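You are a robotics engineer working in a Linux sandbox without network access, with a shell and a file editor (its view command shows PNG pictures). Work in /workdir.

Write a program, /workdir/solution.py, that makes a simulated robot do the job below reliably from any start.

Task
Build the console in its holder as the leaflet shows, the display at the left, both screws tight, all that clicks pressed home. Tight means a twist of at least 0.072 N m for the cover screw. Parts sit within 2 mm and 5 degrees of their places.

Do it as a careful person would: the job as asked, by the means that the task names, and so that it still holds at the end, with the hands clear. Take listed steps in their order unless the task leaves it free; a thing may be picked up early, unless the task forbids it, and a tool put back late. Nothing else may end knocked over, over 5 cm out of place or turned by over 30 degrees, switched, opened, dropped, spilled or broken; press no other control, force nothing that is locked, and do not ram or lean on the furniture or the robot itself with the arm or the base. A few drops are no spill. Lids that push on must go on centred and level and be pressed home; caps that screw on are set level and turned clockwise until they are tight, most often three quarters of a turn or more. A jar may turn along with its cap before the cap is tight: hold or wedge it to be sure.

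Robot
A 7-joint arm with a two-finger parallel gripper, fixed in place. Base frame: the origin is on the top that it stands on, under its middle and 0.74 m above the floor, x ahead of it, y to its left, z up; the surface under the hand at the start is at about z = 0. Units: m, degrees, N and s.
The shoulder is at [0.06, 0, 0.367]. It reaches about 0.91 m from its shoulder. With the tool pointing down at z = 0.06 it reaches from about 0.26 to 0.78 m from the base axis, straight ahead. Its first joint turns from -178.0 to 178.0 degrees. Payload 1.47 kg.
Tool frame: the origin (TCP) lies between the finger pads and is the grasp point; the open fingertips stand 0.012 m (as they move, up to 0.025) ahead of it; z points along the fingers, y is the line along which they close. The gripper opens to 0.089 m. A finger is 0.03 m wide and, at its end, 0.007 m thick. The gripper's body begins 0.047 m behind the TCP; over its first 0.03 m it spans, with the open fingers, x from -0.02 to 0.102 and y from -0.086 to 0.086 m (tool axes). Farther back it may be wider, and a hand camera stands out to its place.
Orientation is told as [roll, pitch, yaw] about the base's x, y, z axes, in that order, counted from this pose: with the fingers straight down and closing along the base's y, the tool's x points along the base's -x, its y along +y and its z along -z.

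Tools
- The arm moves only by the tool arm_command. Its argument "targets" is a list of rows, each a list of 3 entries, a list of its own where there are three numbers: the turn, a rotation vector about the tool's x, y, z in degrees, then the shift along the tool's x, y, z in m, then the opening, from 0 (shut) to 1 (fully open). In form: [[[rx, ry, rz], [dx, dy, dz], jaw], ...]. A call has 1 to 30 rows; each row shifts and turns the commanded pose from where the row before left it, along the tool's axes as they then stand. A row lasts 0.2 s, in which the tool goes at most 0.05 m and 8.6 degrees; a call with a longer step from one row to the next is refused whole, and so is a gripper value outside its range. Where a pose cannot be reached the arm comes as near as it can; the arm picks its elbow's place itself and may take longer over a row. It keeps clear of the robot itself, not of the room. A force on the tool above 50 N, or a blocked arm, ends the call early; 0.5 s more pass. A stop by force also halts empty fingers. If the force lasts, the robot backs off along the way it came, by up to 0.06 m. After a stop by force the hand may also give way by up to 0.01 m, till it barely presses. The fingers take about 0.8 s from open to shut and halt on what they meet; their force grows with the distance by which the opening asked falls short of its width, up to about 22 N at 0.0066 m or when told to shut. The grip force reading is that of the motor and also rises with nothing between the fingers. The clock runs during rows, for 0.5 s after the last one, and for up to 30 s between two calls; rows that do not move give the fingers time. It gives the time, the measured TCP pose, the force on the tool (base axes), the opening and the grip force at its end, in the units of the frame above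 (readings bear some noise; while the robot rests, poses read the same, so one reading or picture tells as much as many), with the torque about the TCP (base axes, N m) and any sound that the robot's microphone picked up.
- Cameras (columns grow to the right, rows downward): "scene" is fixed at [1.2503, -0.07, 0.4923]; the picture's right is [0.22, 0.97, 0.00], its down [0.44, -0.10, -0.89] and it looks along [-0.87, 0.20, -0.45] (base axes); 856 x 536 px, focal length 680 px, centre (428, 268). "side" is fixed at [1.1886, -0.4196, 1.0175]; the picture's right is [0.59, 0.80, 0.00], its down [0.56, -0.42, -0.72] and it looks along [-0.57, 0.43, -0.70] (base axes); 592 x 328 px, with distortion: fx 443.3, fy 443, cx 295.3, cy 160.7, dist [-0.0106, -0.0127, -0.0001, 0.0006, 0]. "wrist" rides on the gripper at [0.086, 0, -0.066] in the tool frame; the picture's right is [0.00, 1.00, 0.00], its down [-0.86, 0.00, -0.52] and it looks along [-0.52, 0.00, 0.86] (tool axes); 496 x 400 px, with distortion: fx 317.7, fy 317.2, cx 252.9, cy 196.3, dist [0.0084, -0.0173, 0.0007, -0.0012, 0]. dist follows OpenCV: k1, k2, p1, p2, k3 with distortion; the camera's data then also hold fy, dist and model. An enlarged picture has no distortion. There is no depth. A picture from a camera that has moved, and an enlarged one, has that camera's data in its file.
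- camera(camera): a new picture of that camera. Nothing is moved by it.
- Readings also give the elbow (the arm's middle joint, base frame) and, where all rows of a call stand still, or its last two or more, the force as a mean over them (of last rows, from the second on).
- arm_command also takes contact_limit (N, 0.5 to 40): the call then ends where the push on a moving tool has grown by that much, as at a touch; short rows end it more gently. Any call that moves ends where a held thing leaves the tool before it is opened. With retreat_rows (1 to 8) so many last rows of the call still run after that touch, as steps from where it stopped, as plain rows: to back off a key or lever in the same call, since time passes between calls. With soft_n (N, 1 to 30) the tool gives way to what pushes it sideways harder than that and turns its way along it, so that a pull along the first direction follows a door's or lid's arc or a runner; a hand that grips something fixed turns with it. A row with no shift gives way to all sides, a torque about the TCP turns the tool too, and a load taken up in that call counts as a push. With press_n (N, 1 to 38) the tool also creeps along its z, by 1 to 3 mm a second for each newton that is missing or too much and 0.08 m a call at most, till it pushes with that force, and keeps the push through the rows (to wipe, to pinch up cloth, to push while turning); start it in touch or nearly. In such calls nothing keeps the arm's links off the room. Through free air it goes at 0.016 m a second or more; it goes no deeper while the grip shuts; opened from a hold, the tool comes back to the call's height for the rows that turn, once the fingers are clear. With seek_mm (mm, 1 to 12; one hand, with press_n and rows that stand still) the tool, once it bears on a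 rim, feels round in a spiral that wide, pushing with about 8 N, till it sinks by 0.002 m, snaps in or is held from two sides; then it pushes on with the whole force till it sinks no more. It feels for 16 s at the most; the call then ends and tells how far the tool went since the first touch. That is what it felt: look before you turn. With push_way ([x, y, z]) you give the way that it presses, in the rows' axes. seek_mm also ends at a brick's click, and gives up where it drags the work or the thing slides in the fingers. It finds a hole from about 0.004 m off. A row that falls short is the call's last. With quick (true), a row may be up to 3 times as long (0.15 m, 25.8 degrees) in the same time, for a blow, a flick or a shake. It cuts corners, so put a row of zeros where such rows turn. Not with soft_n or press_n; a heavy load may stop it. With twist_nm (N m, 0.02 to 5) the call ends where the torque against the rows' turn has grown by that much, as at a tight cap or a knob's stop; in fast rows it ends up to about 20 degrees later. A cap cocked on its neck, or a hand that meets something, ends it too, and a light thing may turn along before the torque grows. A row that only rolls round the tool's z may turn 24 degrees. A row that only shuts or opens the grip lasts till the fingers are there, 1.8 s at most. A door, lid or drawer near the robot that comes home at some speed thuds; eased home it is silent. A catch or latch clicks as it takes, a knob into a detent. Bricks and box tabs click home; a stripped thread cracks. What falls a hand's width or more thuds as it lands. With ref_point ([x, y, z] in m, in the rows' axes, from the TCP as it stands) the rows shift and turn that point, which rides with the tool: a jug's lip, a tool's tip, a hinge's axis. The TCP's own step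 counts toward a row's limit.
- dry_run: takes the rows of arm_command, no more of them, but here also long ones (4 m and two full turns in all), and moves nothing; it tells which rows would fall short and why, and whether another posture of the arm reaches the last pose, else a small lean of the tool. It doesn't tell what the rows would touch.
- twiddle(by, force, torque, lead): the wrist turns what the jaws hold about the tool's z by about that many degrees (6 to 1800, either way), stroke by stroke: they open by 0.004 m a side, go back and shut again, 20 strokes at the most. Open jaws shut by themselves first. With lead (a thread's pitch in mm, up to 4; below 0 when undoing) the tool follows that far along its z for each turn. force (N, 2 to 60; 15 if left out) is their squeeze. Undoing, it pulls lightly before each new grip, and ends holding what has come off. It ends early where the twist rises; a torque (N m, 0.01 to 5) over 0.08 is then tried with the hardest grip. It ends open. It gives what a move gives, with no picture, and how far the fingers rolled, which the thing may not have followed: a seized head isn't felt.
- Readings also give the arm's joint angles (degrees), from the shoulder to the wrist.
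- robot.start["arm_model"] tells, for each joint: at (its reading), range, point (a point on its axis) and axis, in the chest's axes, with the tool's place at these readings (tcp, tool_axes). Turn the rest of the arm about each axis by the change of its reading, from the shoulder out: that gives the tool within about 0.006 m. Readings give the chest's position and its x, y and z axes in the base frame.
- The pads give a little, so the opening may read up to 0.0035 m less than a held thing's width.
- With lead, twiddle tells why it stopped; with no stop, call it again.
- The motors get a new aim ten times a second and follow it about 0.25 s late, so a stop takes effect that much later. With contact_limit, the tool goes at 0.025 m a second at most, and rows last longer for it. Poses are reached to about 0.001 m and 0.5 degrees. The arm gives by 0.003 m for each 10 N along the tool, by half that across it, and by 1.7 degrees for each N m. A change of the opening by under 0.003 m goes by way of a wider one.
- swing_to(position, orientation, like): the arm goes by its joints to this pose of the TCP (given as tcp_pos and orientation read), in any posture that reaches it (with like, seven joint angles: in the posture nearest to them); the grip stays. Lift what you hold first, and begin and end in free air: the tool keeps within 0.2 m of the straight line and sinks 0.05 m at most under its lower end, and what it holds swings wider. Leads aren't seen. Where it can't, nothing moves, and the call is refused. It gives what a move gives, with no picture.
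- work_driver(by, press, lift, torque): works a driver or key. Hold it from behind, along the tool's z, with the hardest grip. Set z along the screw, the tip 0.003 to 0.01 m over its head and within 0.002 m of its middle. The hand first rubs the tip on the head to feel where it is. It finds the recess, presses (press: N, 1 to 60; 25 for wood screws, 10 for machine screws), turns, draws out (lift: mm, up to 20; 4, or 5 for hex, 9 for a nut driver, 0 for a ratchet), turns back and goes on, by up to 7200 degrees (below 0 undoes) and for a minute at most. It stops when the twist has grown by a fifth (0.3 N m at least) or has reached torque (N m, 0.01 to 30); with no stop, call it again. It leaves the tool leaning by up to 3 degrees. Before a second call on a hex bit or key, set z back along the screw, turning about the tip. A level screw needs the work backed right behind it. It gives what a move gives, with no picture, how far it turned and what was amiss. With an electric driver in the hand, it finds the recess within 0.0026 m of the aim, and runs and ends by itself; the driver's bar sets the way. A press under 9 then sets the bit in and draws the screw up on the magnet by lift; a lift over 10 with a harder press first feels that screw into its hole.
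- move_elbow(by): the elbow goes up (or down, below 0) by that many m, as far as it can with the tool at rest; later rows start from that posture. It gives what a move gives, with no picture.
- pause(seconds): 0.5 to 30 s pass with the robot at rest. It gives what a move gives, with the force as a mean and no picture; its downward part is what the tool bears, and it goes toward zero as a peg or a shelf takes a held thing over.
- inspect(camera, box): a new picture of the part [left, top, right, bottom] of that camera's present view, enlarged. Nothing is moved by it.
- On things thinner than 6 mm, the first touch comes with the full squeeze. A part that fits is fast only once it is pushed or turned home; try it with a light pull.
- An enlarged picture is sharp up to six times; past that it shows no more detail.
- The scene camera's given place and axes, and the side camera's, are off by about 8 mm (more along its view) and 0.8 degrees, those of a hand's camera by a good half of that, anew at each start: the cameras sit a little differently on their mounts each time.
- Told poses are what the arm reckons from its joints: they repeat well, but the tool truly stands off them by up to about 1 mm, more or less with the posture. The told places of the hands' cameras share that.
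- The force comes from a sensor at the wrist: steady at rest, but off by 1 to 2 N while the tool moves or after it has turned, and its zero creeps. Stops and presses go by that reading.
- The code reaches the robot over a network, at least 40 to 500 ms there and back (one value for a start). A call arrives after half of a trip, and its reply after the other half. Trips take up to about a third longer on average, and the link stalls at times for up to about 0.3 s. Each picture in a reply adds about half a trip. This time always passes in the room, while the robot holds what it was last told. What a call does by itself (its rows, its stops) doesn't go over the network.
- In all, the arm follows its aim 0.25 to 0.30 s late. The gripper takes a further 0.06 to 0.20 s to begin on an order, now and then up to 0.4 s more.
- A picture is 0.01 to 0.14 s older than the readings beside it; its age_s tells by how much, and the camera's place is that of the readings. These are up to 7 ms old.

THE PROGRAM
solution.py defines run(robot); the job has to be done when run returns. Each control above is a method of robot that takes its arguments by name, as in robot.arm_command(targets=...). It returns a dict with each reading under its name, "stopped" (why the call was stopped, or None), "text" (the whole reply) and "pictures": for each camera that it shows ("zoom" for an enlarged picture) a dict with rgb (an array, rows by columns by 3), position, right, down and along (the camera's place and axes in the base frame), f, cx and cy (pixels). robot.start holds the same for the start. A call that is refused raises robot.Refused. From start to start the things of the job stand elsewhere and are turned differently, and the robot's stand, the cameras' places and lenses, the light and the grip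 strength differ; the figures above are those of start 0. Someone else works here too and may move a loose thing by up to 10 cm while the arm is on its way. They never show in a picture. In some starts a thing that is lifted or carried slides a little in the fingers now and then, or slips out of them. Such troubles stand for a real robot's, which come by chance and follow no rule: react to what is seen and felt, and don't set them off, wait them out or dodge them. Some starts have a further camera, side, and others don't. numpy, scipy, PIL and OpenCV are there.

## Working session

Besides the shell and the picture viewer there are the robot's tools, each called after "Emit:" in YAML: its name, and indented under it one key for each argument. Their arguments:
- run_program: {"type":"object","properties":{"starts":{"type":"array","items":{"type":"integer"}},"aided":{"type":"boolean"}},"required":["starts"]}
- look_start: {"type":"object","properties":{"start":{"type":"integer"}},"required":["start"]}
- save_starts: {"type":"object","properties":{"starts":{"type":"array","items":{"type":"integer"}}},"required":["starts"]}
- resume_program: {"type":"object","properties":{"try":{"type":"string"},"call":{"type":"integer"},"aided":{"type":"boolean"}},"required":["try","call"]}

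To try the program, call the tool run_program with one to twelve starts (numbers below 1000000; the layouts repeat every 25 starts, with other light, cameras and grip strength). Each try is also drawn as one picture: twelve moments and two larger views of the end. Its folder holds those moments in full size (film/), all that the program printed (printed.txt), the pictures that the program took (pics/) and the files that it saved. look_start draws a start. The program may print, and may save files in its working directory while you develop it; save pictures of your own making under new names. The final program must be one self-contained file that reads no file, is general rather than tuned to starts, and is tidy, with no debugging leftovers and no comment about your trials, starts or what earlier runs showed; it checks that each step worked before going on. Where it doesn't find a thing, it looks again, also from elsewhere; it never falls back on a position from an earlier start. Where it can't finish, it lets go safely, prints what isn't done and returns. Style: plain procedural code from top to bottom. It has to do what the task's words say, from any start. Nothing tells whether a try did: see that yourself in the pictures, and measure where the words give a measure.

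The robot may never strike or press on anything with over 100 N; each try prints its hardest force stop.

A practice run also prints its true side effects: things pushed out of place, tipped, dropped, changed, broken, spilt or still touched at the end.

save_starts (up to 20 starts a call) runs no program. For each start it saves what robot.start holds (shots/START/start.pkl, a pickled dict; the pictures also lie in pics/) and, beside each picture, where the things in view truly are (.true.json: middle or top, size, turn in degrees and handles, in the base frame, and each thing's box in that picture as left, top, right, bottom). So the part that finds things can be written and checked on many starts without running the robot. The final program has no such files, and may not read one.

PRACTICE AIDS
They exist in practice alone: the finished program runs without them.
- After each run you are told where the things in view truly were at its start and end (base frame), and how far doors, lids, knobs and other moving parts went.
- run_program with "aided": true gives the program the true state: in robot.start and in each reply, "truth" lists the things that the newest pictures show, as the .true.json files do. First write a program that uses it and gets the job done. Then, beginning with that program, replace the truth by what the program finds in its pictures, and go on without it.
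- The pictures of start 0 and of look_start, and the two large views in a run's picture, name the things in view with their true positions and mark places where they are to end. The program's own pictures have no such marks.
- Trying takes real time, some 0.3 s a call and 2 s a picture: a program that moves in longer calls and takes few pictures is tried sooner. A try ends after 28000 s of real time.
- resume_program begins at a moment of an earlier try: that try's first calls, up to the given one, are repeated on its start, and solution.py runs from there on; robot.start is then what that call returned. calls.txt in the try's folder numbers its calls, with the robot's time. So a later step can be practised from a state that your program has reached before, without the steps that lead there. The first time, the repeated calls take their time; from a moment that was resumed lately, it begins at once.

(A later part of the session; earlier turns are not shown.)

```bash
cd /workdir && sed -n '/^ 270 /,/^ 276 /p;/^ 407 /,/^ 414 /p' runs/049_start138/trace.txt | sed 's/   */ /g' | cut -c1-170; grep -E "^ *(27[3-7]|30[6-8])[^0-9]" runs/049_start138/calls.txt | cut -c1-260; sed -n '/^ 47[0-9] /,/^ 481 /p' runs/049_start138/trace.txt | sed 's/   */ /g' | cut -c1-170 | tail -8
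```

```text
 270 294.8 put_in -> True
 270 294.8 fit_part -> None
 270 294.8 fit_part yellow button
 270 294.8 fetch yellow button ((<-0.0 0.0 33.8 y180.0 t0.0> 14 0.00676) (<0.0 -0.0 33.8 y-0.0 t0.0> 14 1.32))
 270 294.8 relocate yellow button ((<-0.0 0.0 33.8 y180.0 t0.0> 14 0.00676) (<0.0 -0.0 33.8 y-0.0 t0.0> 14 1.32))
 270 294.8 plan_move yellow button -> ((<218.4 -151.6 -0.0 y0.0 t0.0> <2.2 -2.2 36.1 y-45.0 t15.0> 14) <527.4 -49.1 0.0 y37.8 t0.0>)
 270 294.8 take yellow button <218.4 -151.6 -0.0 y0.0 t0.0> <2.2 -2.2 36.1 y-45.0 t15.0> 14
 271 297.3 approach yellow button <218.4 -151.6 -0.0 y0.0 t0.0> <2.2 -2.2 36.1 y-45.0 t15.0>
 271 297.3 travel <192.4 -125.7 119.2 y-45.0 t15.0> <220.6 -153.8 36.1 y-45.0 t15.0> -> True
 274 300.0 close_fit yellow button <218.4 -151.6 -0.0 y0.0 t0.0> ()[49] -> (<216.7 -150.7 -0.3 y0.0 t0.0> 0.95)
 276 301.7 close_fit yellow button <216.7 -150.7 -0.3 y0.0 t0.0> ( )[49, 50] -> (<216.1 -150.8 -1.2 y0.0 t0.0> 0.539)
 407 379.8 panorama 64
 407 379.8 spotted yellow button <218.3 -150.8 -0.0 y0.0 t0.0>
 407 379.8 unknown: []
 407 379.8 refine yellow button [63, 64] 0.93 [-1.29, 0.18, -2.02, -0.0, 0.0, 0.0]
 407 379.8 look_near -> (yellow button <218.3 -150.8 -0.0 y0.0 t0.0>)
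 407 379.8 relocate yellow button ((<-0.0 0.0 33.8 y180.0 t0.0> 14 0.00676) (<0.0 -0.0 33.8 y-0.0 t0.0> 14 1.32))
 407 379.8 plan_move yellow button -> ((<218.3 -150.8 -0.0 y0.0 t0.0> <2.2 -2.2 36.1 y-45.0 t15.0> 14) <527.4 -49.1 0.0 y37.6 t0.0>)
 407 379.8 take yellow button <218.3 -150.8 -0.0 y0.0 t0.0> <2.2 -2.2 36.1 y-45.0 t15.0> 14
 408 386.5 approach yellow button <218.3 -150.8 -0.0 y0.0 t0.0> <2.2 -2.2 36.1 y-45.0 t15.0>
 408 386.5 travel <192.3 -124.8 119.2 y-45.0 t15.0> <220.5 -153.0 36.1 y-45.0 t15.0> -> True
 411 388.9 close_fit yellow button <218.3 -150.8 -0.0 y0.0 t0.0> ()[65] -> (<216.8 -150.7 -0.4 y0.0 t0.0> 0.954)
 413 390.6 close_fit yellow button <216.8 -150.7 -0.4 y0.0 t0.0> ( )[65, 66] -> (<216.7 -150.8 -0.4 y0.0 t0.0> 0.822)
 413 390.6 approach -> <216.7 -150.8 -0.4 y0.0 t0.0>
 417 395.5 refine yellow button [67] 0.91 [-0.09, -0.6, -0.0, 0.02, 0.02, -0.0]
 417 395.5 take -> True F[0.1 0.1 0.1] w14.0
 417 395.5 set_down <527.4 -49.1 0.0 y37.6 t0.0>
 417 395.5 travel <530.0 -49.5 53.8 y-7.4 t14.9> -> True
 421 399.9 check_grip 
 421 399.9 refine yellow button [68] 0.78 [-0.31, 0.23, -0.12, 0.27, 0.3, -0.01]
 421 399.9 refine yellow button [68] 0.87 [0.97, -1.0, 1.17, 0.72, 0.77, -0.02]
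 421 399.9 check_grip -> None [ 6.3 -0.1 35.4 160.3 -66.3 -20.4]
 421 399.9 lower <530.1 -49.4 35.9 y-7.4 t14.5> -> None F[-0.8 0. 2.6] w14.0
 428 407.5 release <527.4 -49.1 0.0 y37.6 t0.0> -> None F[-0.2 -0.2 -0.2] w22.9
 430 410.4 set_down -> True
 430 410.4 relocate -> None
 430 410.4 take yellow button <527.4 -49.1 0.0 y172.6 t0.0> <-0.0 0.0 33.8 y180.0 t0.0> 14
 432 412.4 approach yellow button <527.4 -49.1 0.0 y172.6 t0.0> <-0.0 0.0 33.8 y180.0 t0.0>
 432 412.4 travel <467.9 -41.4 103.8 y-7.4 t0.0> <527.4 -49.1 33.8 y-7.4 t0.0> -> True
 435 414.8 close_fit yellow button <527.4 -49.1 0.0 y172.6 t0.0> ()[69] -> (<527.3 -49.0 -0.4 y172.6 t0.0> 0.981)
 437 416.6 close_fit yellow button <527.3 -49.0 -0.4 y172.6 t0.0> ( )[69, 70] -> (<527.2 -49.1 -1.1 y172.6 t0.0> 0.8)
 437 416.6 approach -> <527.2 -49.1 -1.1 y172.6 t0.0>
 441 421.3 refine yellow button [71] 0.92 [0.18, -0.12, 0.0, 0.03, 0.04, -0.0]
 441 421.3 take -> True F[ 0.1 0. -0.1] w14.0
 441 421.3 fetch -> None
 441 421.3 put_in yellow button
 441 421.3 travel <459.7 -199.6 82.3 y-0.3 t0.1> -> True
 444 425.1 offer yellow button (0 0)
 445 425.1 check_grip 
 445 425.1 refine yellow button [72] 0.87 [-0.08, 0.05, 0.04, 0.16, 0.05, -0.0]
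 445 425.1 check_grip -> None [ -0.4 0. 34. -0.3 -179.8 0.3]
 445 425.1 refine key board [72] 0.89 [-0.48, 0.48, 0.0, 0.0, -0.0, -0.01]
 446 426.2 push <460.2 -200.1 51.2 y-0.3 t0.3> 13
 450 431.7 heard: snap
 452 434.1 push -> 55.6 F[ 0. -0.1 0.8] w14.0
 452 434.1 offer -> -0.643
 452 434.1 release <459.6 -200.0 22.2 y179.9 t0.0> 5 -> None F[-0.3 -0.3 -0.1] w18.7
 454 436.7 put_in -> True
 454 436.7 fit_part -> None
 454 436.7 fit_part red button
 454 436.7 fetch red button ((<-0.0 0.0 33.8 y180.0 t0.0> 14 0.00777) (<0.0 -0.0 33.8 y-0.0 t0.0> 14 1.29))
 454 436.7 take red button <296.1 -175.9 -0.0 y165.0 t0.0> <-0.0 0.0 33.8 y180.0 t0.0> 14
 455 438.1 approach red button <296.1 -175.9 -0.0 y165.0 t0.0> <-0.0 0.0 33.8 y180.0 t0.0>
 455 438.1 travel <238.2 -160.4 103.8 y-15.0 t0.0> <296.1 -175.9 33.8 y-15.0 t0.0> -> True
 458 440.7 close_fit red button <296.1 -175.9 -0.0 y165.0 t0.0> ()[73] -> (<294.7 -175.5 -0.6 y165.0 t0.0> 0.979)
 460 442.4 close_fit red button <294.7 -175.5 -0.6 y165.0 t0.0> ( )[73, 74] -> (<294.7 -175.5 -0.7 y165.0 t0.0> 0.98)
 460 442.4 approach -> <294.7 -175.5 -0.7 y165.0 t0.0>
 464 447.3 refine red button [75] 0.95 [0.16, -0.05, -0.0, -0.02, -0.03, 0.0]
 464 447.3 take -> True F[-0. 0.1 0.2] w14.0
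 464 447.3 fetch -> None
 464 447.3 put_in red button
 464 447.3 travel <438.8 -200.1 81.8 y0.1 t0.2> -> True
 467 451.1 offer red button (0 0)
 468 451.1 check_grip 
 468 451.1 refine red button [76] 0.89 [0.04, 0.01, -0.08, 0.04, 0.01, 0.0]
 468 451.1 check_grip -> None [ -0.3 -0. 33.7 -0.3 179.9 -0.2]
 468 451.1 refine key board [76] 0.96 [-0.12, -0.24, 0.0, -0.0, 0.0, 0.01]
 469 452.2 push <439.0 -199.8 50.9 y0.1 t0.2> 13
 473 457.4 heard: snap
 475 459.8 push -> 55.6 F[ 0.2 -0.3 0.5] w14.0
 475 459.8 offer -> -0.257
 475 459.8 release <438.8 -199.7 22.2 y179.9 t0.0> 5 -> None F[-0.1 0. -0.3] w18.7
 477 462.4 put_in -> True
 477 462.4 fit_part -> None
 477 462.4 fit_part cover
 477 462.4 fetch cover ((<-0.0 0.0 27.9 y180.0 t0.0> 58.6 0.00601) (<0.0 -0.0 27.9 y-0.0 t0.0> 58.6 1.35))
 477 462.4 take cover <323.3 -305.5 -0.0 y171.8 t0.0> <-0.0 0.0 27.9 y180.0 t0.0> 58.6
 478 464.0 approach cover <323.3 -305.5 -0.0 y171.8 t0.0> <-0.0 0.0 27.9 y180.0 t0.0>
 478 464.0 travel <263.9 -297.0 97.9 y-8.2 t0.0> <323.3 -305.5 27.9 y-8.2 t0.0> -> True
 481 466.5 close_fit cover <323.3 -305.5 -0.0 y171.8 t0.0> ()[77] -> (<333.0 -312.9 -0.4 y-8.1 t0.0> 0.457)
 481 466.5 approach -> None
 481 466.5 take -> False F[ 0.1 -0.1 -0.3] w67.6
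 481 466.5 look_near cover
 481 466.5 travel <318.1 -299.5 302.8 y-49.2 t26.2> -> True
 494 470.8 panorama 78
 494 470.8 travel <398.4 -204.5 302.8 y-31.1 t26.2> -> True
 506 474.3 panorama 79
 506 474.3 spotted cover <390.4 -320.7 -0.0 y171.9 t0.0>
 506 474.3 unknown: []
 506 474.3 refine cover [78, 79] 0.90 [-0.1, -0.2, -1.35, -0.01, 0.0, 0.03]
 506 474.3 look_near -> (cover <390.4 -320.7 -0.0 y171.9 t0.0>)
 506 474.3 take cover <390.4 -320.7 -0.0 y171.9 t0.0> <-0.0 0.0 27.9 y180.0 t0.0> 58.6
 507 479.2 approach cover <390.4 -320.7 -0.0 y171.9 t0.0> <-0.0 0.0 27.9 y180.0 t0.0>
 507 479.2 travel <331.0 -312.3 97.9 y-8.1 t0.0> <390.4 -320.7 27.9 y-8.1 t0.0> -> True
 510 482.1 close_fit cover <390.4 -320.7 -0.0 y171.9 t0.0> ()[80] -> (<389.6 -320.7 -1.1 y172.0 t0.0> 0.938)
 512 483.9 close_fit cover <389.6 -320.7 -1.1 y172.0 t0.0> ( )[80, 81] -> (<389.6 -320.7 -1.3 y171.9 t0.0> 0.944)
 512 483.9 approach -> <389.6 -320.7 -1.3 y171.9 t0.0>
 516 489.1 refine cover [82] 0.96 [0.01, 0.07, 0.01, -0.0, 0.14, 0.08]
 516 489.1 take -> True F[ 0.1 -0.1 0.5] w59.3
 516 489.1 fetch -> None
 516 489.1 put_in cover
 516 489.1 travel <480.3 -200.4 85.3 y0.1 t0.2> -> True
 519 494.2 offer cover (0 0)
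 520 494.2 check_grip 
 520 494.2 refine cover [83] 0.92 [-0.15, -0.07, 0.12, -0.53, 0.01, -0.01]
 520 494.2 check_grip -> None [ 0.4 -0.1 28.9 0.3 -179.8 -1. ]
 520 494.2 refine shell [83] 0.00 [0.0, 0.0, 0.0, 0.0, 0.0, 0.0]
 521 495.3 push <480.1 -200.2 40.2 y0.1 t0.6> 12 -> 44.6 F[-0.1 -0.1 -0.1] w59.3
 526 502.9 offer -> -0.555
 526 502.9 release <480.4 -200.4 15.7 y180.0 t0.0> 5 -> None F[-0.1 -0.1 -0.1] w64.5
 528 505.6 looks_seated cover 0.45
 531 507.1 refine cover [84, 85] 0.95 [0.03, -0.23, 0.23, 0.0, 0.01, 0.15]
 531 507.1 refine cover [84, 85] 0.95 [0.56, -0.23, -0.64, 0.0, 0.01, 0.15]
 531 507.1 refine cover [84, 85] 0.95 [1.59, -0.23, -1.94, 0.0, 0.01, 0.15]
 531 507.1 refine cover [84, 85] 0.53 [1.22, 0.56, -2.28, 0.0, 0.0, 0.22]
 531 507.1 refine cover [84, 85] 0.95 [0.03, -0.23, -0.47, 0.0, 0.01, 0.15]
 531 507.1 refine cover [84, 85] 0.95 [-0.02, 0.04, 0.13, 0.19, 0.1, 0.01]
 531 507.1 looks_seated -> True
 531 507.1 put_in -> True
 531 507.1 fit_part -> None
 531 507.1 fit_part left screw
 531 507.1 fetch left screw ((<-0.0 0.0 38.6 y180.0 t0.0> 9 0.00304) (<0.0 -0.0 38.6 y-0.0 t0.0> 9 1.48) (<1.5 -0.4 40.5 y165.0 t15.0> 9 0.3) (<-1.5 0.4 40.5 y165.0 t15.0
 531 507.1 take left screw <260.3 -68.8 -0.0 y-180.0 t0.0> <-1.5 0.4 40.5 y165.0 t15.0> 9
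 532 510.3 approach left screw <260.3 -68.8 -0.0 y-180.0 t0.0> <-1.5 0.4 40.5 y165.0 t15.0>
 532 510.3 travel <223.3 -58.9 123.6 y-15.0 t15.0> <261.8 -69.2 40.5 y-15.0 t15.0> -> True
 535 512.8 close_fit left screw <260.3 -68.8 -0.0 y-180.0 t0.0> ()[86] -> (<260.2 -67.5 -0.6 y-180.0 t0.0> 0.956)
 537 514.5 close_fit left screw <260.2 -67.5 -0.6 y-180.0 t0.0> ( )[86, 87] -> (<259.8 -68.0 -1.1 y-180.0 t0.0> 0.683)
 537 514.5 approach -> <259.8 -68.0 -1.1 y-180.0 t0.0>
 541 519.4 refine left screw [88] 0.95 [0.36, -0.15, -0.0, -0.12, 0.03, 0.0]
 541 519.4 take -> True F[-0. -0.2 0. ] w8.8
 541 519.4 fetch -> None
 541 519.4 put_in left screw
 541 519.4 travel <606.2 -200.4 89.5 y-15.1 t15.1> -> True
 545 525.0 offer left screw (0 0)
 546 525.0 check_grip 
 546 525.0 refine left screw [89] 0.92 [-0.04, -0.09, -0.02, -0.27, 0.18, 0.12]
 546 525.0 check_grip -> None [ 8.8 -0.2 40. -22. -163.4 2.2]
 546 525.0 refine cover [89] 0.91 [0.46, -0.41, -0.01, -0.0, 0.0, 0.05]
 547 526.1 push <605.9 -199.8 62.5 y-15.3 t15.2> 4 -> 67.7 F[-0.1 0. 0.2] w8.8
 550 530.3 offer -> 0.167
 550 530.3 release <603.9 -199.4 26.8 y-179.8 t0.0> 5 -> None F[-0.1 0.2 0.1] w13.5
 552 533.2 looks_seated left screw 0.45
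 555 534.8 refine left screw [90, 91] 0.76 [-0.13, -0.24, -0.01, 0.0, -0.0, 0.0]
 555 534.8 refine left screw [90, 91] 0.76 [0.2, -0.24, -0.37, 0.0, 0.0, 0.0]
 555 534.8 refine left screw [90, 91] 0.72 [0.32, 0.0, -0.59, 0.0, 0.0, 0.0]
 555 534.8 refine left screw [90, 91] 0.78 [0.57, -0.07, -1.02, 0.0, 0.0, 0.0]
 555 534.8 refine left screw [90, 91] 0.76 [-0.16, 0.1, 0.06, 0.0, -0.0, 0.0]
 555 534.8 refine left screw [90, 91] 0.51 [1.66, -0.75, -1.79, -0.18, -0.04, -0.0]
 555 534.8 looks_seated -> True
 555 534.8 put_in -> True
 555 534.8 fit_part -> None
 555 534.8 fit_part right screw
 555 534.8 fetch right screw ((<9.0 0.0 38.6 y180.0 t0.0> 9 0.0157) (<9.0 -0.0 38.6 y-0.0 t0.0> 9 1.11) (<1.5 0.0 40.5 y180.0 t15.0> 9 0.3) (<-1.5 0.0 40.5 y180.0 t15.0> 
 555 534.8 take right screw <118.5 -236.1 8.0 y105.2 t0.0> <9.0 0.0 38.6 y180.0 t0.0> 9
 556 537.7 approach right screw <118.5 -236.1 8.0 y105.2 t0.0> <9.0 0.0 38.6 y180.0 t0.0>
 556 537.7 travel <129.2 -275.7 116.6 y-74.8 t0.0> <116.1 -227.4 46.6 y-74.8 t0.0> -> True
 560 543.3 close_fit right screw <118.5 -236.1 8.0 y105.2 t0.0> ()[92] -> (<117.7 -235.3 7.0 y105.2 t0.0> 0.931)
 562 545.0 close_fit right screw <117.7 -235.3 7.0 y105.2 t0.0> ( )[92, 93] -> (<117.7 -235.3 7.0 y105.2 t0.0> 0.933)
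 562 545.0 approach -> <117.7 -235.3 7.0 y105.2 t0.0>
 566 550.6 refine right screw [94] 0.99 [0.04, -0.36, -0.0, 0.04, 0.01, -0.0]
 566 550.6 take -> True F[-0.1 0.1 0.2] w8.8
 566 550.6 fetch -> None
 566 550.6 put_in right screw
 566 550.6 travel <347.2 -200.4 87.6 y0.2 t0.2> -> True
 569 556.0 offer right screw (0 0)
 570 556.0 check_grip 
 570 556.0 refine right screw [95] 0.90 [0.01, 0.34, -0.05, 0.99, 0.05, -0.0]
 570 556.0 check_grip -> None [ 8.6 0.2 39.2 -0.1 180. -1.8]
 570 556.0 refine cover [95] 0.96 [0.04, 0.11, 0.01, 0.0, 0.0, -0.0]
 571 557.1 push <347.2 -200.8 60.6 y0.2 t1.1> 4 -> 65.9 F[ 0.2 -0.3 0.9] w8.8
 575 562.3 offer -> 0.253
 575 562.3 release <355.9 -200.2 26.7 y-179.8 t0.0> 5 -> None F[-0.4 -0.1 -0.2] w13.5
 577 565.2 looks_seated right screw 0.45
 580 566.7 refine right screw [96, 97] 0.96 [-0.23, 0.06, 0.72, -0.0, 0.0, 0.0]
 580 566.7 refine right screw [96, 97] 0.96 [0.05, 0.06, -0.1, -0.0, 0.0, 0.0]
 580 566.7 refine right screw [96, 97] 0.96 [0.04, 0.05, -0.83, -0.0, 0.0, 0.0]
 580 566.7 refine right screw [96, 97] 0.78 [-0.08, 0.02, -0.24, 0.0, 0.0, 0.0]
 580 566.7 refine right screw [96, 97] 0.80 [0.15, -0.18, -1.18, -0.0, -0.0, -0.0]
 580 566.7 refine right screw [96, 97] 0.88 [0.65, -0.16, 0.03, -0.54, -2.12, -0.0]
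 580 566.7 looks_seated -> True
 580 566.7 put_in -> True
 580 566.7 fit_part -> None
 580 566.7 tighten_screws 
 580 566.7 fetch driver ((<-70.0 0.0 26.3 y-0.0 t58.0> 33 0))
 580 566.7 relocate driver ((<-70.0 0.0 26.3 y-0.0 t58.0> 33 0))
 580 566.7 plan_move driver -> ((<231.0 -401.0 -0.0 y0.6 t0.0> <-52.0 -0.0 33.4 y-0.0 t0.0> 32) <272.5 -368.1 0.0 y37.5 t0.0>)
 580 566.7 take driver <231.0 -401.0 -0.0 y0.6 t0.0> <-52.0 -0.0 33.4 y-0.0 t0.0> 32
 581 569.0 approach driver <231.0 -401.0 -0.0 y0.6 t0.0> <-52.0 -0.0 33.4 y-0.0 t0.0>
 581 569.0 travel <119.0 -402.3 103.4 y0.6 t0.0> <179.0 -401.6 33.4 y0.6 t0.0> -> True
 584 571.6 close_fit driver <231.0 -401.0 -0.0 y0.6 t0.0> ()[98] -> (<229.7 -400.9 -2.0 y0.7 t0.0> 0.965)
 586 573.4 close_fit driver <229.7 -400.9 -2.0 y0.7 t0.0> ( )[98, 99] -> (<229.6 -400.9 -1.5 y0.6 t0.0> 0.846)
 586 573.4 approach -> <229.6 -400.9 -1.5 y0.6 t0.0>
 590 578.1 refine driver [100] 0.76 [0.3, -0.08, 0.0, 0.0, 0.1, -0.77]
 590 578.1 take -> True F[ 0.1 0. -0.3] w33.5
 590 578.1 set_down <272.5 -368.1 0.0 y37.5 t0.0>
 590 578.1 travel <231.4 -399.9 52.2 y38.4 t0.1> -> True
 594 581.9 check_grip 
 594 581.9 refine driver [101] 0.77 [-0.02, -0.11, 0.1, -0.0, 0.17, -0.11]
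 594 581.9 refine driver [101] 0.79 [0.83, 0.1, 1.27, 0.01, -0.66, 0.05]
 594 581.9 check_grip -> None [ 52. 0.7 34.2 -179.9 -1.6 -0.4]
 594 581.9 lower <231.3 -400.0 33.9 y38.5 t0.3> -> None F[-0.1 1.5 2.5] w33.5
 603 591.8 release <272.5 -368.1 0.0 y37.5 t0.0> -> None F[-0.1 0. 0. ] w42.4
 605 594.7 set_down -> True
 605 594.7 relocate -> None
 605 594.7 take driver <272.5 -368.1 0.0 y37.5 t0.0> <-70.0 0.0 26.3 y-0.0 t58.0> 33
 607 596.5 approach driver <272.5 -368.1 0.0 y37.5 t0.0> <-70.0 0.0 26.3 y-0.0 t58.0>
 607 596.5 travel <190.9 -430.8 105.8 y37.5 t58.0> <217.0 -410.7 26.3 y37.5 t58.0> -> True
 611 600.6 close_fit driver <272.5 -368.1 0.0 y37.5 t0.0> ()[102] -> (<274.4 -367.6 -0.2 y37.7 t0.0> 0.873)
 613 602.4 close_fit driver <274.4 -367.6 -0.2 y37.7 t0.0> ( )[102, 103] -> (<274.2 -367.5 -0.2 y37.7 t0.0> 0.821)
 613 602.4 approach -> <274.2 -367.5 -0.2 y37.7 t0.0>
 617 607.4 refine driver [104] 0.87 [-0.04, 0.71, -0.0, -0.0, -0.0, -0.02]
 617 607.4 take -> True F[-0.2 -0.1 0.2] w33.3
 617 607.4 fetch -> None
 617 607.4 line_up_driver 
 617 607.4 tip_driver -42 4 <218.4 -410.2 26.1 y37.6 t58.0>
 617 607.4 tipping_site -42 (24.4 4) <218.4 -410.2 26.1 y37.6 t58.0> -> <272.5 -368.1 0.0 y-0.0 t42.0>
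 617 607.4 travel <324.8 -368.1 189.7 y-0.0 t42.0> -> True
 621 615.0 measure_driver -> True [ 71.7 -0.5 157.2]
 626 623.0 tip_driver -> True
 626 623.0 measure_driver -> True [ 17.8 -1.1 174.4]
< truncated lines 231-351 >
...-0.0, -0.05]
 796 902.1 stroke right screw 180.0
 798 904.8 drive right screw 135.0 90.0 -> 0.01 F[-0.2 -1.9 4.7] w31.7 z216.1
 799 908.6 drive right screw 45.0 180.0 -> -0.04 F[-0.2 2.2 7. ] w31.7 z215.7
 803 920.5 stroke -> -0.01
 804 921.5 driver_in_line 
 805 923.2 measure_driver -> True [ -0.1 -0.2 174.6]
 808 925.6 driver_in_line -> True
 809 925.6 refine cover [143] 0.85 [-0.04, 0.09, -0.0, -0.0, -0.0, -0.04]
 810 926.7 stroke right screw 180.0
 812 929.8 drive right screw 135.0 90.0 -> 0.03 F[-0.7 -1.3 6.7] w31.7 z215.4
 813 933.6 drive right screw 45.0 180.0 -> -0.02 F[0.2 2.3 6.7] w31.7 z215.3
 817 945.5 stroke -> 0
 818 946.4 driver_in_line 
 819 948.2 measure_driver -> True [ -0.2 -0.2 174.8]
 822 950.6 driver_in_line -> True
 823 950.6 refine cover [146] 0.85 [-0.03, -0.05, 0.0, -0.0, -0.0, -0.04]
 824 951.7 stroke right screw 180.0
 826 954.7 drive right screw 135.0 90.0 -> 0.02 F[-0.4 -1.5 4.8] w31.7 z214.9
 827 958.5 drive right screw 45.0 180.0 -> -0.03 F[0.3 2.6 7.2] w31.7 z214.5
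 831 970.6 stroke -> -0.01
 832 971.6 driver_in_line 
 833 973.4 measure_driver -> True [ -0.1 -0.2 174.6]
 836 975.7 driver_in_line -> True
 837 975.7 refine cover [149] 0.83 [-0.0, 0.06, -0.0, -0.0, -0.0, -0.01]
 838 976.8 stroke right screw 180.0
 840 980.2 drive right screw 135.0 90.0 -> 0.03 F[ 0.4 -2.1 2.5] w31.7 z214.3
 841 984.0 drive right screw 45.0 180.0 -> 0 F[0.3 2.5 7. ] w31.7 z214.1
 845 995.9 stroke -> 0.02
 846 996.8 driver_in_line 
 847 998.6 measure_driver -> True [ -0.1 -0.2 174.6]
 850 1001.0 driver_in_line -> True
 851 1001.0 refine cover [152] 0.86 [0.12, 0.22, -0.0, -0.0, -0.0, 0.01]
 852 1002.0 stroke right screw 180.0
 854 1005.2 drive right screw 135.0 90.0 -> 0.03 F[-0.3 -1.5 4.7] w31.7 z213.9
 855 1009.0 drive right screw 45.0 180.0 -> -0.01 F[0.2 2.3 6.9] w31.7 z213.3
 859 1020.9 stroke -> 0
 860 1021.8 driver_in_line 
 861 1023.6 measure_driver -> True [ -0.1 -0.2 174.4]
 864 1026.0 driver_in_line -> True
 865 1026.0 refine cover [155] 0.84 [0.1, -0.32, -0.0, -0.0, -0.0, -0.01]
 866 1027.1 stroke right screw 180.0
 868 1030.3 drive right screw 135.0 90.0 -> 0.02 F[ 0.4 -2.1 4.6] w31.7 z213.3
 869 1034.1 drive right screw 45.0 180.0 -> -0.01 F[0.1 1.9 7.3] w31.7 z212.9
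 873 1046.1 stroke -> 0
 874 1047.0 driver_in_line 
 875 1048.8 measure_driver -> True [ -0.1 -0.3 174.4]
 878 1051.2 driver_in_line -> True
 879 1051.2 refine cover [158] 0.83 [0.01, 0.15, -0.0, -0.0, -0.0, -0.02]
 880 1052.4 stroke right screw 18.0
 882 1055.8 drive right screw 135.0 18.0 -> 0.01 F[ 0.1 -0.7 6.4] w31.7 z213.6
 883 1057.7 drive right screw 117.0 18.0 -> 0.02 F[ 0.2 -1.5 4.4] w31.7 z212.8
 884 1059.7 drive right screw 99.0 18.0 -> 0.01 F[-0.9 -0.9 7.3] w31.7 z212.7
 885 1061.7 drive right screw 81.0 18.0 -> 0.02 F[-0.1 -1.6 6.4] w31.7 z212.7
 886 1063.7 drive right screw 63.0 18.0 -> 0.02 F[-0.7 -0.9 7. ] w31.7 z212.7
 887 1065.7 drive right screw 45.0 18.0 -> 0.03 F[-0.3 -0.8 6.9] w31.7 z212.6
 888 1067.6 drive right screw 27.0 18.0 -> 0.02 F[-1. -1.1 7.2] w31.7 z212.6
 889 1069.6 drive right screw 9 18.0 -> 0.03 F[-0.8 -0.9 6.9] w31.7 z212.5
 890 1071.6 drive right screw -9 18.0 -> 0.01 F[-0.4 -1.1 7.2] w31.7 z212.2
 891 1073.6 drive right screw -27.0 18.0 -> 0.02 F[-0.1 -0.5 7.3] w31.7 z212.2
 892 1075.6 drive right screw -45.0 18.0 -> 0.01 F[-0.1 -0.2 7.4] w31.7 z212.1
 893 1077.6 drive right screw -63.0 18.0 -> 0 F[-0.4 0.8 8. ] w31.7 z212.3
 894 1079.5 drive right screw -81.0 18.0 -> -0.01 F[-0.4 1.4 8.2] w31.7 z212.2
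 895 1081.5 drive right screw -99.0 18.0 -> -0.02 F[-0.4 2.3 8.6] w31.7 z212.2
 896 1083.5 drive right screw -117.0 18.0 -> -0.02 F[0.6 1.9 6.4] w31.7 z212.2
 900 1091.5 stroke -> -0.02
 901 1092.4 driver_in_line 
 902 1094.2 measure_driver -> True [ -0. -0.2 174.4]
 905 1096.6 driver_in_line -> True
 906 1096.6 refine cover [161] 0.81 [-0.23, -0.18, 0.0, -0.0, -0.0, -0.0]
 907 1097.7 stroke right screw 18.0
 909 1100.8 drive right screw 135.0 18.0 -> 0 F[ 0.4 -1.2 4.7] w31.7 z212.2
 910 1102.8 drive right screw 117.0 18.0 -> 0.02 F[ 0.1 -1.4 6.5] w31.7 z212.1
 911 1104.8 drive right screw 99.0 18.0 -> 0.02 F[ 0. -1.8 6.4] w31.7 z212.1
 912 1106.8 drive right screw 81.0 18.0 -> 0.01 F[-0.1 -2.1 6.4] w31.7 z212.1
 913 1108.8 drive right screw 63.0 18.0 -> 0.02 F[-0.7 -1.4 6.7] w31.7 z212.0
 914 1110.8 drive right screw 45.0 18.0 -> 0.02 F[-0.1 -2. 6.1] w31.7 z212.0
 915 1112.7 drive right screw 27.0 18.0 -> 0.02 F[-0.9 -1.3 7. ] w31.7 z211.9
 916 1114.7 drive right screw 9 18.0 -> 0.01 F[-0.6 -1.1 7. ] w31.7 z211.9
 917 1116.7 drive right screw -9 18.0 -> 0.02 F[-0.2 -1.4 5.9] w31.7 z211.9
 918 1118.7 drive right screw -27.0 18.0 -> 0.01 F[-0.1 -0.7 5. ] w31.7 z211.8
 919 1120.6 drive right screw -45.0 18.0 -> 0.01 F[ 0.1 -0.7 5.5] w31.7 z211.8
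 920 1122.6 drive right screw -63.0 18.0 -> 0 F[0.1 0.3 5.5] w31.7 z211.8
 921 1124.6 drive right screw -81.0 18.0 -> 0 F[0.4 0.9 5.5] w31.7 z211.7
 922 1126.6 drive right screw -99.0 18.0 -> -0.01 F[0.3 2.3 6. ] w31.7 z211.7
 923 1128.6 drive right screw -117.0 18.0 -> -0.04 F[0.6 2.2 6. ] w31.7 z211.7
 927 1136.5 stroke -> -0.01
 928 1137.3 driver_in_line 
 929 1139.2 measure_driver -> True [ -0. -0.2 174.4]
 932 1141.6 driver_in_line -> True
 933 1141.6 refine cover [164] 0.83 [0.33, 0.03, -0.0, -0.0, -0.0, 0.01]
 934 1142.7 stroke right screw 18.0
 936 1145.9 drive right screw 135.0 18.0 -> 0.02 F[ 0.4 -1. 5. ] w31.7 z211.6
 937 1147.9 drive right screw 117.0 18.0 -> 0.09 F[ 0.2 -1.2 7.1] w31.7 z211.5
 938 1149.9 drive right screw 99.0 6 -> 0.13 F[ 0.2 -1.3 6.9] w31.7 z211.6
 939 1151.7 drive right screw 93.0 6 -> 0.17 F[ 0.6 -1. 6.5] w31.7 z211.6
 943 1159.4 stroke -> 0.16
 943 1159.4 tighten -> True
 943 1159.4 lay_driver_down <229.9 -401.0 0.0 y-0.2 t0.0>
 943 1159.4 tip_driver 58.0 23.0 <229.9 -401.0 0.0 y-0.2 t0.0>
 943 1159.4 tipping_site 58.0 (-0.00202 23.0) <229.9 -401.0 0.0 y-0.2 t0.0> -> <272.5 -368.1 0.0 y30.0 t58.0>
 943 1159.4 travel <144.4 -442.0 117.4 y30.0 t58.0> -> True
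 947 1164.9 measure_driver -> True [ -0.1 -0.3 174.4]
 952 1172.7 tip_driver -> True
 952 1172.7 release <185.3 -418.1 0.0 y30.1 t0.0> 14 -> None F[-0.3 0.1 -0.1] w46.0
 954 1176.5 lay_driver_down -> None
 954 1176.5 put_driver_back <229.9 -401.0 0.0 y-0.2 t0.0>
 954 1176.5 fetch driver ((<-52.0 -0.0 33.4 y-0.0 t0.0> 32 0) (<-52.0 0.0 33.4 y180.0 t0.0> 32 0) (<22.0 -0.0 27.5 y-0.0 t0.0> 6 0) (<-45.8 -0.0 35.7 y-0.0 t15.0> 32 0))
 954 1176.5 take driver <185.3 -418.1 0.0 y30.1 t0.0> <-52.0 0.0 33.4 y180.0 t0.0> 32
 956 1179.0 approach driver <185.3 -418.1 0.0 y30.1 t0.0> <-52.0 0.0 33.4 y180.0 t0.0>
 956 1179.0 travel <192.2 -414.1 103.4 y-149.9 t0.0> <140.3 -444.2 33.4 y-149.9 t0.0> -> True
 960 1186.4 close_fit driver <185.3 -418.1 0.0 y30.1 t0.0> ()[167] -> (<179.6 -419.1 -0.4 y29.1 t0.0> 0.792)
 962 1188.2 close_fit driver <179.6 -419.1 -0.4 y29.1 t0.0> ( )[167, 168] -> (<179.5 -419.0 0.1 y29.1 t0.0> 0.798)
 962 1188.2 approach -> <179.5 -419.0 0.1 y29.1 t0.0>
 966 1193.2 refine driver [169] 0.77 [-0.13, -0.0, 0.0, 0.0, 0.04, -0.37]
 966 1193.2 take -> True F[-0.1 0.1 0.1] w33.5
 966 1193.2 fetch -> None
 966 1193.2 set_down <229.9 -401.0 0.0 y-0.2 t0.0>
 966 1193.2 travel <177.9 -401.0 51.3 y-179.8 t0.3> -> True
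 970 1197.1 check_grip 
 970 1197.1 refine driver [170] 0.75 [-0.04, 0.04, 0.21, 0.0, -0.21, 0.04]
 970 1197.1 refine driver [170] 0.75 [1.59, 0.02, 0.39, 0.01, -1.06, 0.01]
 970 1197.1 check_grip -> None [ -51.8 -0.1 33.4 0.5 -180. -0.3]
 970 1197.1 lower <178.0 -401.0 33.3 y-179.9 t0.2> -> None F[-0.1 1.1 0.4] w33.5
 975 1203.0 release <229.9 -401.0 0.0 y-0.2 t0.0> -> None F[0. 1.1 0.5] w42.4
 977 1205.8 set_down -> True
 977 1205.8 put_driver_back -> None
 977 1205.8 lies_in_seat cover
 979 1207.9 travel <480.1 -200.7 106.4 y0.0 t0.0> -> True
 981 1212.3 looks_seated cover 0.65
 984 1213.7 refine cover [171, 172] 0.94 [-0.12, -0.11, 0.29, 0.0, 0.01, -0.03]
 984 1213.7 refine cover [171, 172] 0.94 [0.43, -0.12, -0.57, 0.0, 0.01, -0.03]
 984 1213.7 refine cover [171, 172] 0.94 [1.52, -0.13, -1.87, 0.0, 0.01, -0.03]
 984 1213.7 refine cover [171, 172] 0.94 [1.52, 0.39, -3.38, 0.0, 0.01, -0.03]
 984 1213.7 refine cover [171, 172] 0.46 [0.0, -0.18, 0.1, 0.0, 0.0, 0.25]
 984 1213.7 refine cover [171, 172] 0.94 [-0.07, 0.02, 0.25, 0.09, 0.17, 0.01]
 984 1213.7 looks_seated -> True
 984 1213.7 lies_in_seat -> True
 984 1213.7 tighten_screws -> None
 984 1213.7 fit_part window
 984 1213.7 fetch window ((<-0.0 0.0 29.4 y180.0 t0.0> 34 0.00402) (<0.0 -0.0 29.4 y-0.0 t0.0> 34 1.43))
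 984 1213.7 relocate window ((<-0.0 0.0 29.4 y180.0 t0.0> 34 0.00402) (<0.0 -0.0 29.4 y-0.0 t0.0> 34 1.43))
 984 1213.7 plan_move window -> ((<739.3 -355.5 0.0 y143.1 t0.0> <7.1 0.0 32.4 y180.0 t24.0> 34) <527.4 -49.1 0.0 y164.7 t0.0>)
 984 1213.7 take window <739.3 -355.5 0.0 y143.1 t0.0> <7.1 0.0 32.4 y180.0 t24.0> 34
 985 1216.2 approach window <739.3 -355.5 0.0 y143.1 t0.0> <7.1 0.0 32.4 y180.0 t24.0>
 985 1216.2 travel <667.1 -301.2 71.9 y-36.9 t24.0> <733.6 -351.3 32.4 y-36.9 t24.0> -> True
 988 1219.1 close_fit window <739.3 -355.5 0.0 y143.1 t0.0> ()[173] -> (<739.8 -355.9 0.4 y143.0 t0.0> 0.897)
 990 1220.9 close_fit window <739.8 -355.9 0.4 y143.0 t0.0> ( )[173, 174] -> (<740.2 -356.1 -0.5 y143.1 t0.0> 0.914)
 990 1220.9 approach -> <740.2 -356.1 -0.5 y143.1 t0.0>
 994 1225.6 refine window [175] 0.81 [-0.43, -0.03, 0.0, 0.0, -0.03, -0.06]
 994 1225.6 take -> True F[ 0.1 -0. -0.1] w34.1
 994 1225.6 set_down <527.4 -49.1 0.0 y164.7 t0.0>
 994 1225.6 travel <520.7 -47.4 50.8 y-15.4 t24.0> -> True
 999 1231.5 check_grip 
 999 1231.5 refine window [176] 0.83 [-0.03, 0.04, 0.03, 0.02, -0.11, 0.02]
 999 1231.5 check_grip -> None [ -6.9 -0. 32.8 0.1 155.9 -0.1]
 999 1231.5 lower <520.6 -47.3 32.7 y-15.4 t24.1> -> None F[ 0. -0.1 0.5] w34.1
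1006 1239.2 release <527.4 -49.1 0.0 y164.7 t0.0> -> None F[ 0.3 -0.1 -0.1] w42.9
1008 1242.0 set_down -> True
1008 1242.0 relocate -> None
1008 1242.0 take window <527.4 -49.1 0.0 y164.7 t0.0> <-0.0 0.0 29.4 y180.0 t0.0> 34
1010 1243.8 approach window <527.4 -49.1 0.0 y164.7 t0.0> <-0.0 0.0 29.4 y180.0 t0.0>
1010 1243.8 travel <469.5 -33.3 99.4 y-15.3 t0.0> <527.4 -49.1 29.4 y-15.3 t0.0> -> True
1013 1246.4 close_fit window <527.4 -49.1 0.0 y164.7 t0.0> ()[177] -> (<527.1 -48.6 0.1 y164.6 t0.0> 1)
1015 1248.2 close_fit window <527.1 -48.6 0.1 y164.6 t0.0> ( )[177, 178] -> (<526.9 -48.4 -1.2 y164.7 t0.0> 0.898)
1015 1248.2 approach -> <526.9 -48.4 -1.2 y164.7 t0.0>
1019 1253.1 refine window [179] 0.68 [0.42, -0.14, -0.0, 0.01, 0.09, 0.36]
1019 1253.1 take -> True F[0. 0.1 0.5] w34.1
1019 1253.1 fetch -> None
1019 1253.1 put_in window
1019 1253.1 travel <547.7 -199.5 84.8 y-0.4 t0.1> -> True
1022 1256.8 offer window (0 0)
1023 1256.8 check_grip 
1023 1256.8 refine window [180] 0.71 [-0.09, 0.01, 0.08, -0.0, 0.18, -0.03]
1023 1256.8 refine window [180] 0.71 [-0.08, -0.0, 0.52, -0.0, 0.07, 0.0]
1023 1256.8 check_grip -> None [ -0.4 -0.1 30.3 -0.5 -179.7 -0.1]
1023 1256.8 refine cover [180] 0.94 [0.04, 0.09, -0.0, -0.0, -0.0, -0.0]
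1024 1258.1 push <547.7 -199.6 57.7 y-0.4 t0.3> 12
1025 1260.3 heard: snap
1030 1265.7 push -> 62.9 F[ 0.2 -0.5 -1.8] w34.1
1030 1265.7 offer -> 0.164
1030 1265.7 release <547.1 -199.6 32.4 y180.0 t0.0> 5 -> None F[-0.1 0. -0.3] w38.7
1032 1268.3 put_in -> True
1032 1268.3 fit_part -> None
1032 1268.3 fit_part knob
1032 1268.3 fetch knob ((<-0.0 0.0 31.7 y180.0 t0.0> 23.5 0.00945) (<0.0 -0.0 31.7 y-0.0 t0.0> 23.5 1.24))
1032 1268.3 take knob <427.9 -396.6 -0.0 y135.0 t0.0> <-0.0 0.0 31.7 y180.0 t0.0> 23.5
1033 1270.2 approach knob <427.9 -396.6 -0.0 y135.0 t0.0> <-0.0 0.0 31.7 y180.0 t0.0>
1033 1270.2 travel <385.4 -354.2 101.7 y-45.0 t0.0> <427.9 -396.6 31.7 y-45.0 t0.0> -> True
1036 1272.7 close_fit knob <427.9 -396.6 -0.0 y135.0 t0.0> ()[181] -> (<427.6 -396.6 -1.3 y135.0 t0.0> 0.893)
1038 1274.4 close_fit knob <427.6 -396.6 -1.3 y135.0 t0.0> ( )[181, 182] -> (<427.5 -396.7 -0.3 y135.0 t0.0> 0.948)
1038 1274.4 approach -> <427.5 -396.7 -0.3 y135.0 t0.0>
1042 1279.1 refine knob [183] 1.00 [0.02, 0.14, 0.0, -0.05, 0.05, 0.0]
1042 1279.1 take -> True F[-0.2 0.2 1.1] w23.7
1042 1279.1 fetch -> None
1042 1279.1 put_in knob
1042 1279.1 travel <411.3 -199.7 90.8 y0.2 t0.1> -> True
1045 1282.9 offer knob (0 0)
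1046 1282.9 check_grip 
1046 1282.9 refine knob [184] 0.97 [-0.08, -0.02, 0.07, -0.09, 0.12, 0.0]
1046 1282.9 check_grip -> None [ 0. -0.2 32.3 0.3 -179.7 -0.2]
1046 1282.9 refine cover [184] 0.84 [-0.07, 0.23, 0.0, 0.0, 0.0, 0.01]
1047 1284.0 push <411.3 -199.9 63.7 y0.2 t0.3> 12
1048 1286.2 heard: snap
1053 1291.3 push -> 70.0 F[-0.1 -0.3 0.4] w23.7
1053 1291.3 offer -> 1.3
1053 1291.3 release <411.2 -199.8 36.4 y180.0 t0.0> 5 -> None F[ 0.3 -0.2 -0.1] w28.9
1055 1294.1 put_in -> True
1055 1294.1 fit_part -> None
1055 1294.1 fit_part safety tag
1055 1294.1 fetch safety tag ((<-0.0 0.0 35.5 y180.0 t0.0> 6 0.0121) (<0.0 -0.0 35.5 y-0.0 t0.0> 6 1.18))
1055 1294.1 take safety tag <286.5 -103.9 -0.0 y-122.4 t0.0> <-0.0 0.0 35.5 y180.0 t0.0> 6
1056 1295.5 approach safety tag <286.5 -103.9 -0.0 y-122.4 t0.0> <-0.0 0.0 35.5 y180.0 t0.0>
1056 1295.5 travel <254.4 -154.6 105.5 y57.6 t0.0> <286.5 -103.9 35.5 y57.6 t0.0> -> True
1059 1298.6 close_fit safety tag <286.5 -103.9 -0.0 y-122.4 t0.0> ()[185] -> (<285.4 -105.2 -1.5 y-120.2 t0.0> 0.909)
1061 1300.3 close_fit safety tag <285.4 -105.2 -1.5 y-120.2 t0.0> ( )[185, 186] -> (<285.5 -105.3 -1.3 y-120.4 t0.0> 0.937)
1061 1300.3 approach -> <285.5 -105.3 -1.3 y-120.4 t0.0>
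1065 1305.1 refine safety tag [187] 0.99 [0.3, 0.19, -0.0, 0.02, 0.02, 0.1]
1065 1305.1 take -> True F[-0.3 -0.2 0. ] w6.0
1065 1305.1 fetch -> None
1065 1305.1 put_in safety tag
1065 1305.1 travel <378.3 -200.3 95.3 y0.0 t0.3> -> True
1068 1309.3 offer safety tag (0 0)
1069 1309.3 check_grip 
1069 1309.3 refine safety tag [188] 0.92 [0.02, 0.03, -0.1, -0.01, -0.25, 0.14]
1069 1309.3 check_grip -> None [ -0.1 -0.3 36.9 0.2 180. -0.2]
1069 1309.3 refine cover [188] 0.94 [0.23, -0.15, 0.0, 0.0, -0.0, -0.0]
1070 1310.4 push <378.0 -200.1 68.4 y-0.1 t0.1> 12
1071 1312.7 heard: snap
1077 1318.7 push -> 72.4 F[ 1. -1.1 0.1] w6.0
1077 1318.7 offer -> -0.975
1077 1318.7 release <377.9 -199.6 36.4 y180.0 t0.0> 5 -> None F[ 0. 0.1 -0.4] w10.9
1079 1321.3 put_in -> True
1079 1321.3 fit_part -> None
273 300.0 s arm_command
274 300.0 s inspect
275 301.7 s arm_command
276 301.8 s inspect
277 302.9 s arm_command
306 319.8 s inspect
307 321.5 s arm_command
308 321.6 s inspect
 477 462.4 put_in -> True
 477 462.4 fit_part -> None
 477 462.4 fit_part cover
 477 462.4 fetch cover ((<-0.0 0.0 27.9 y180.0 t0.0> 58.6 0.00601) (<0.0 -0.0 27.9 y-0.0 t0.0> 58.6 1.35))
 477 462.4 take cover <323.3 -305.5 -0.0 y171.8 t0.0> <-0.0 0.0 27.9 y180.0 t0.0> 58.6
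 478 464.0 approach cover <323.3 -305.5 -0.0 y171.8 t0.0> <-0.0 0.0 27.9 y180.0 t0.0>
 478 464.0 travel <263.9 -297.0 97.9 y-8.2 t0.0> <323.3 -305.5 27.9 y-8.2 t0.0> -> True
 481 466.5 close_fit cover <323.3 -305.5 -0.0 y171.8 t0.0> ()[77] -> (<333.0 -312.9 -0.4 y-8.1 t0.0> 0.457)
```

```bash
cd /workdir; ls; ls src dev; wc -l src/*; ls -d *0[4-9][0-9]* tries/* 2>/dev/null | tail -20
```

```text
dev
old
pics
runs
shots
solution.py
src
start0
view
dev:
d1.py
d2.py
d3.py
d4.py
d5.py
d6.py
d7.py
d8.py
drops.py
e1.py
e2.py
e3.py
e4.py
ed.py
fall.py
h0.py
h1.py
lay.py
lib0.py
mk.py
montage.py
p1.py
p2.py
p2a.py
p2b.py
p2c.py
p3.py
pairs.py
pm.py
showlog.py
st.py
state.py
survey_only.py
t1.py
t10.py
t11.py
t12.py
t13.py
t2.py
t3.py
t4.py
t5.py
t6.py
t7.py
t8.py
t9.py
top.py
tq.py
v2.py
v3.py
v4.py
vis.py

src:
a_head.py
b_shape.py
c_parts.py
d_fit.py
e_arm.py
f_route.py
g_find.py
h_grip.py
i_build.py
j_screw.py
k_run.py
    65 src/a_head.py
    57 src/b_shape.py
   169 src/c_parts.py
   217 src/d_fit.py
   219 src/e_arm.py
   184 src/f_route.py
   413 src/g_find.py
   260 src/h_grip.py
   208 src/i_build.py
   236 src/j_screw.py
    43 src/k_run.py
  2071 total
```

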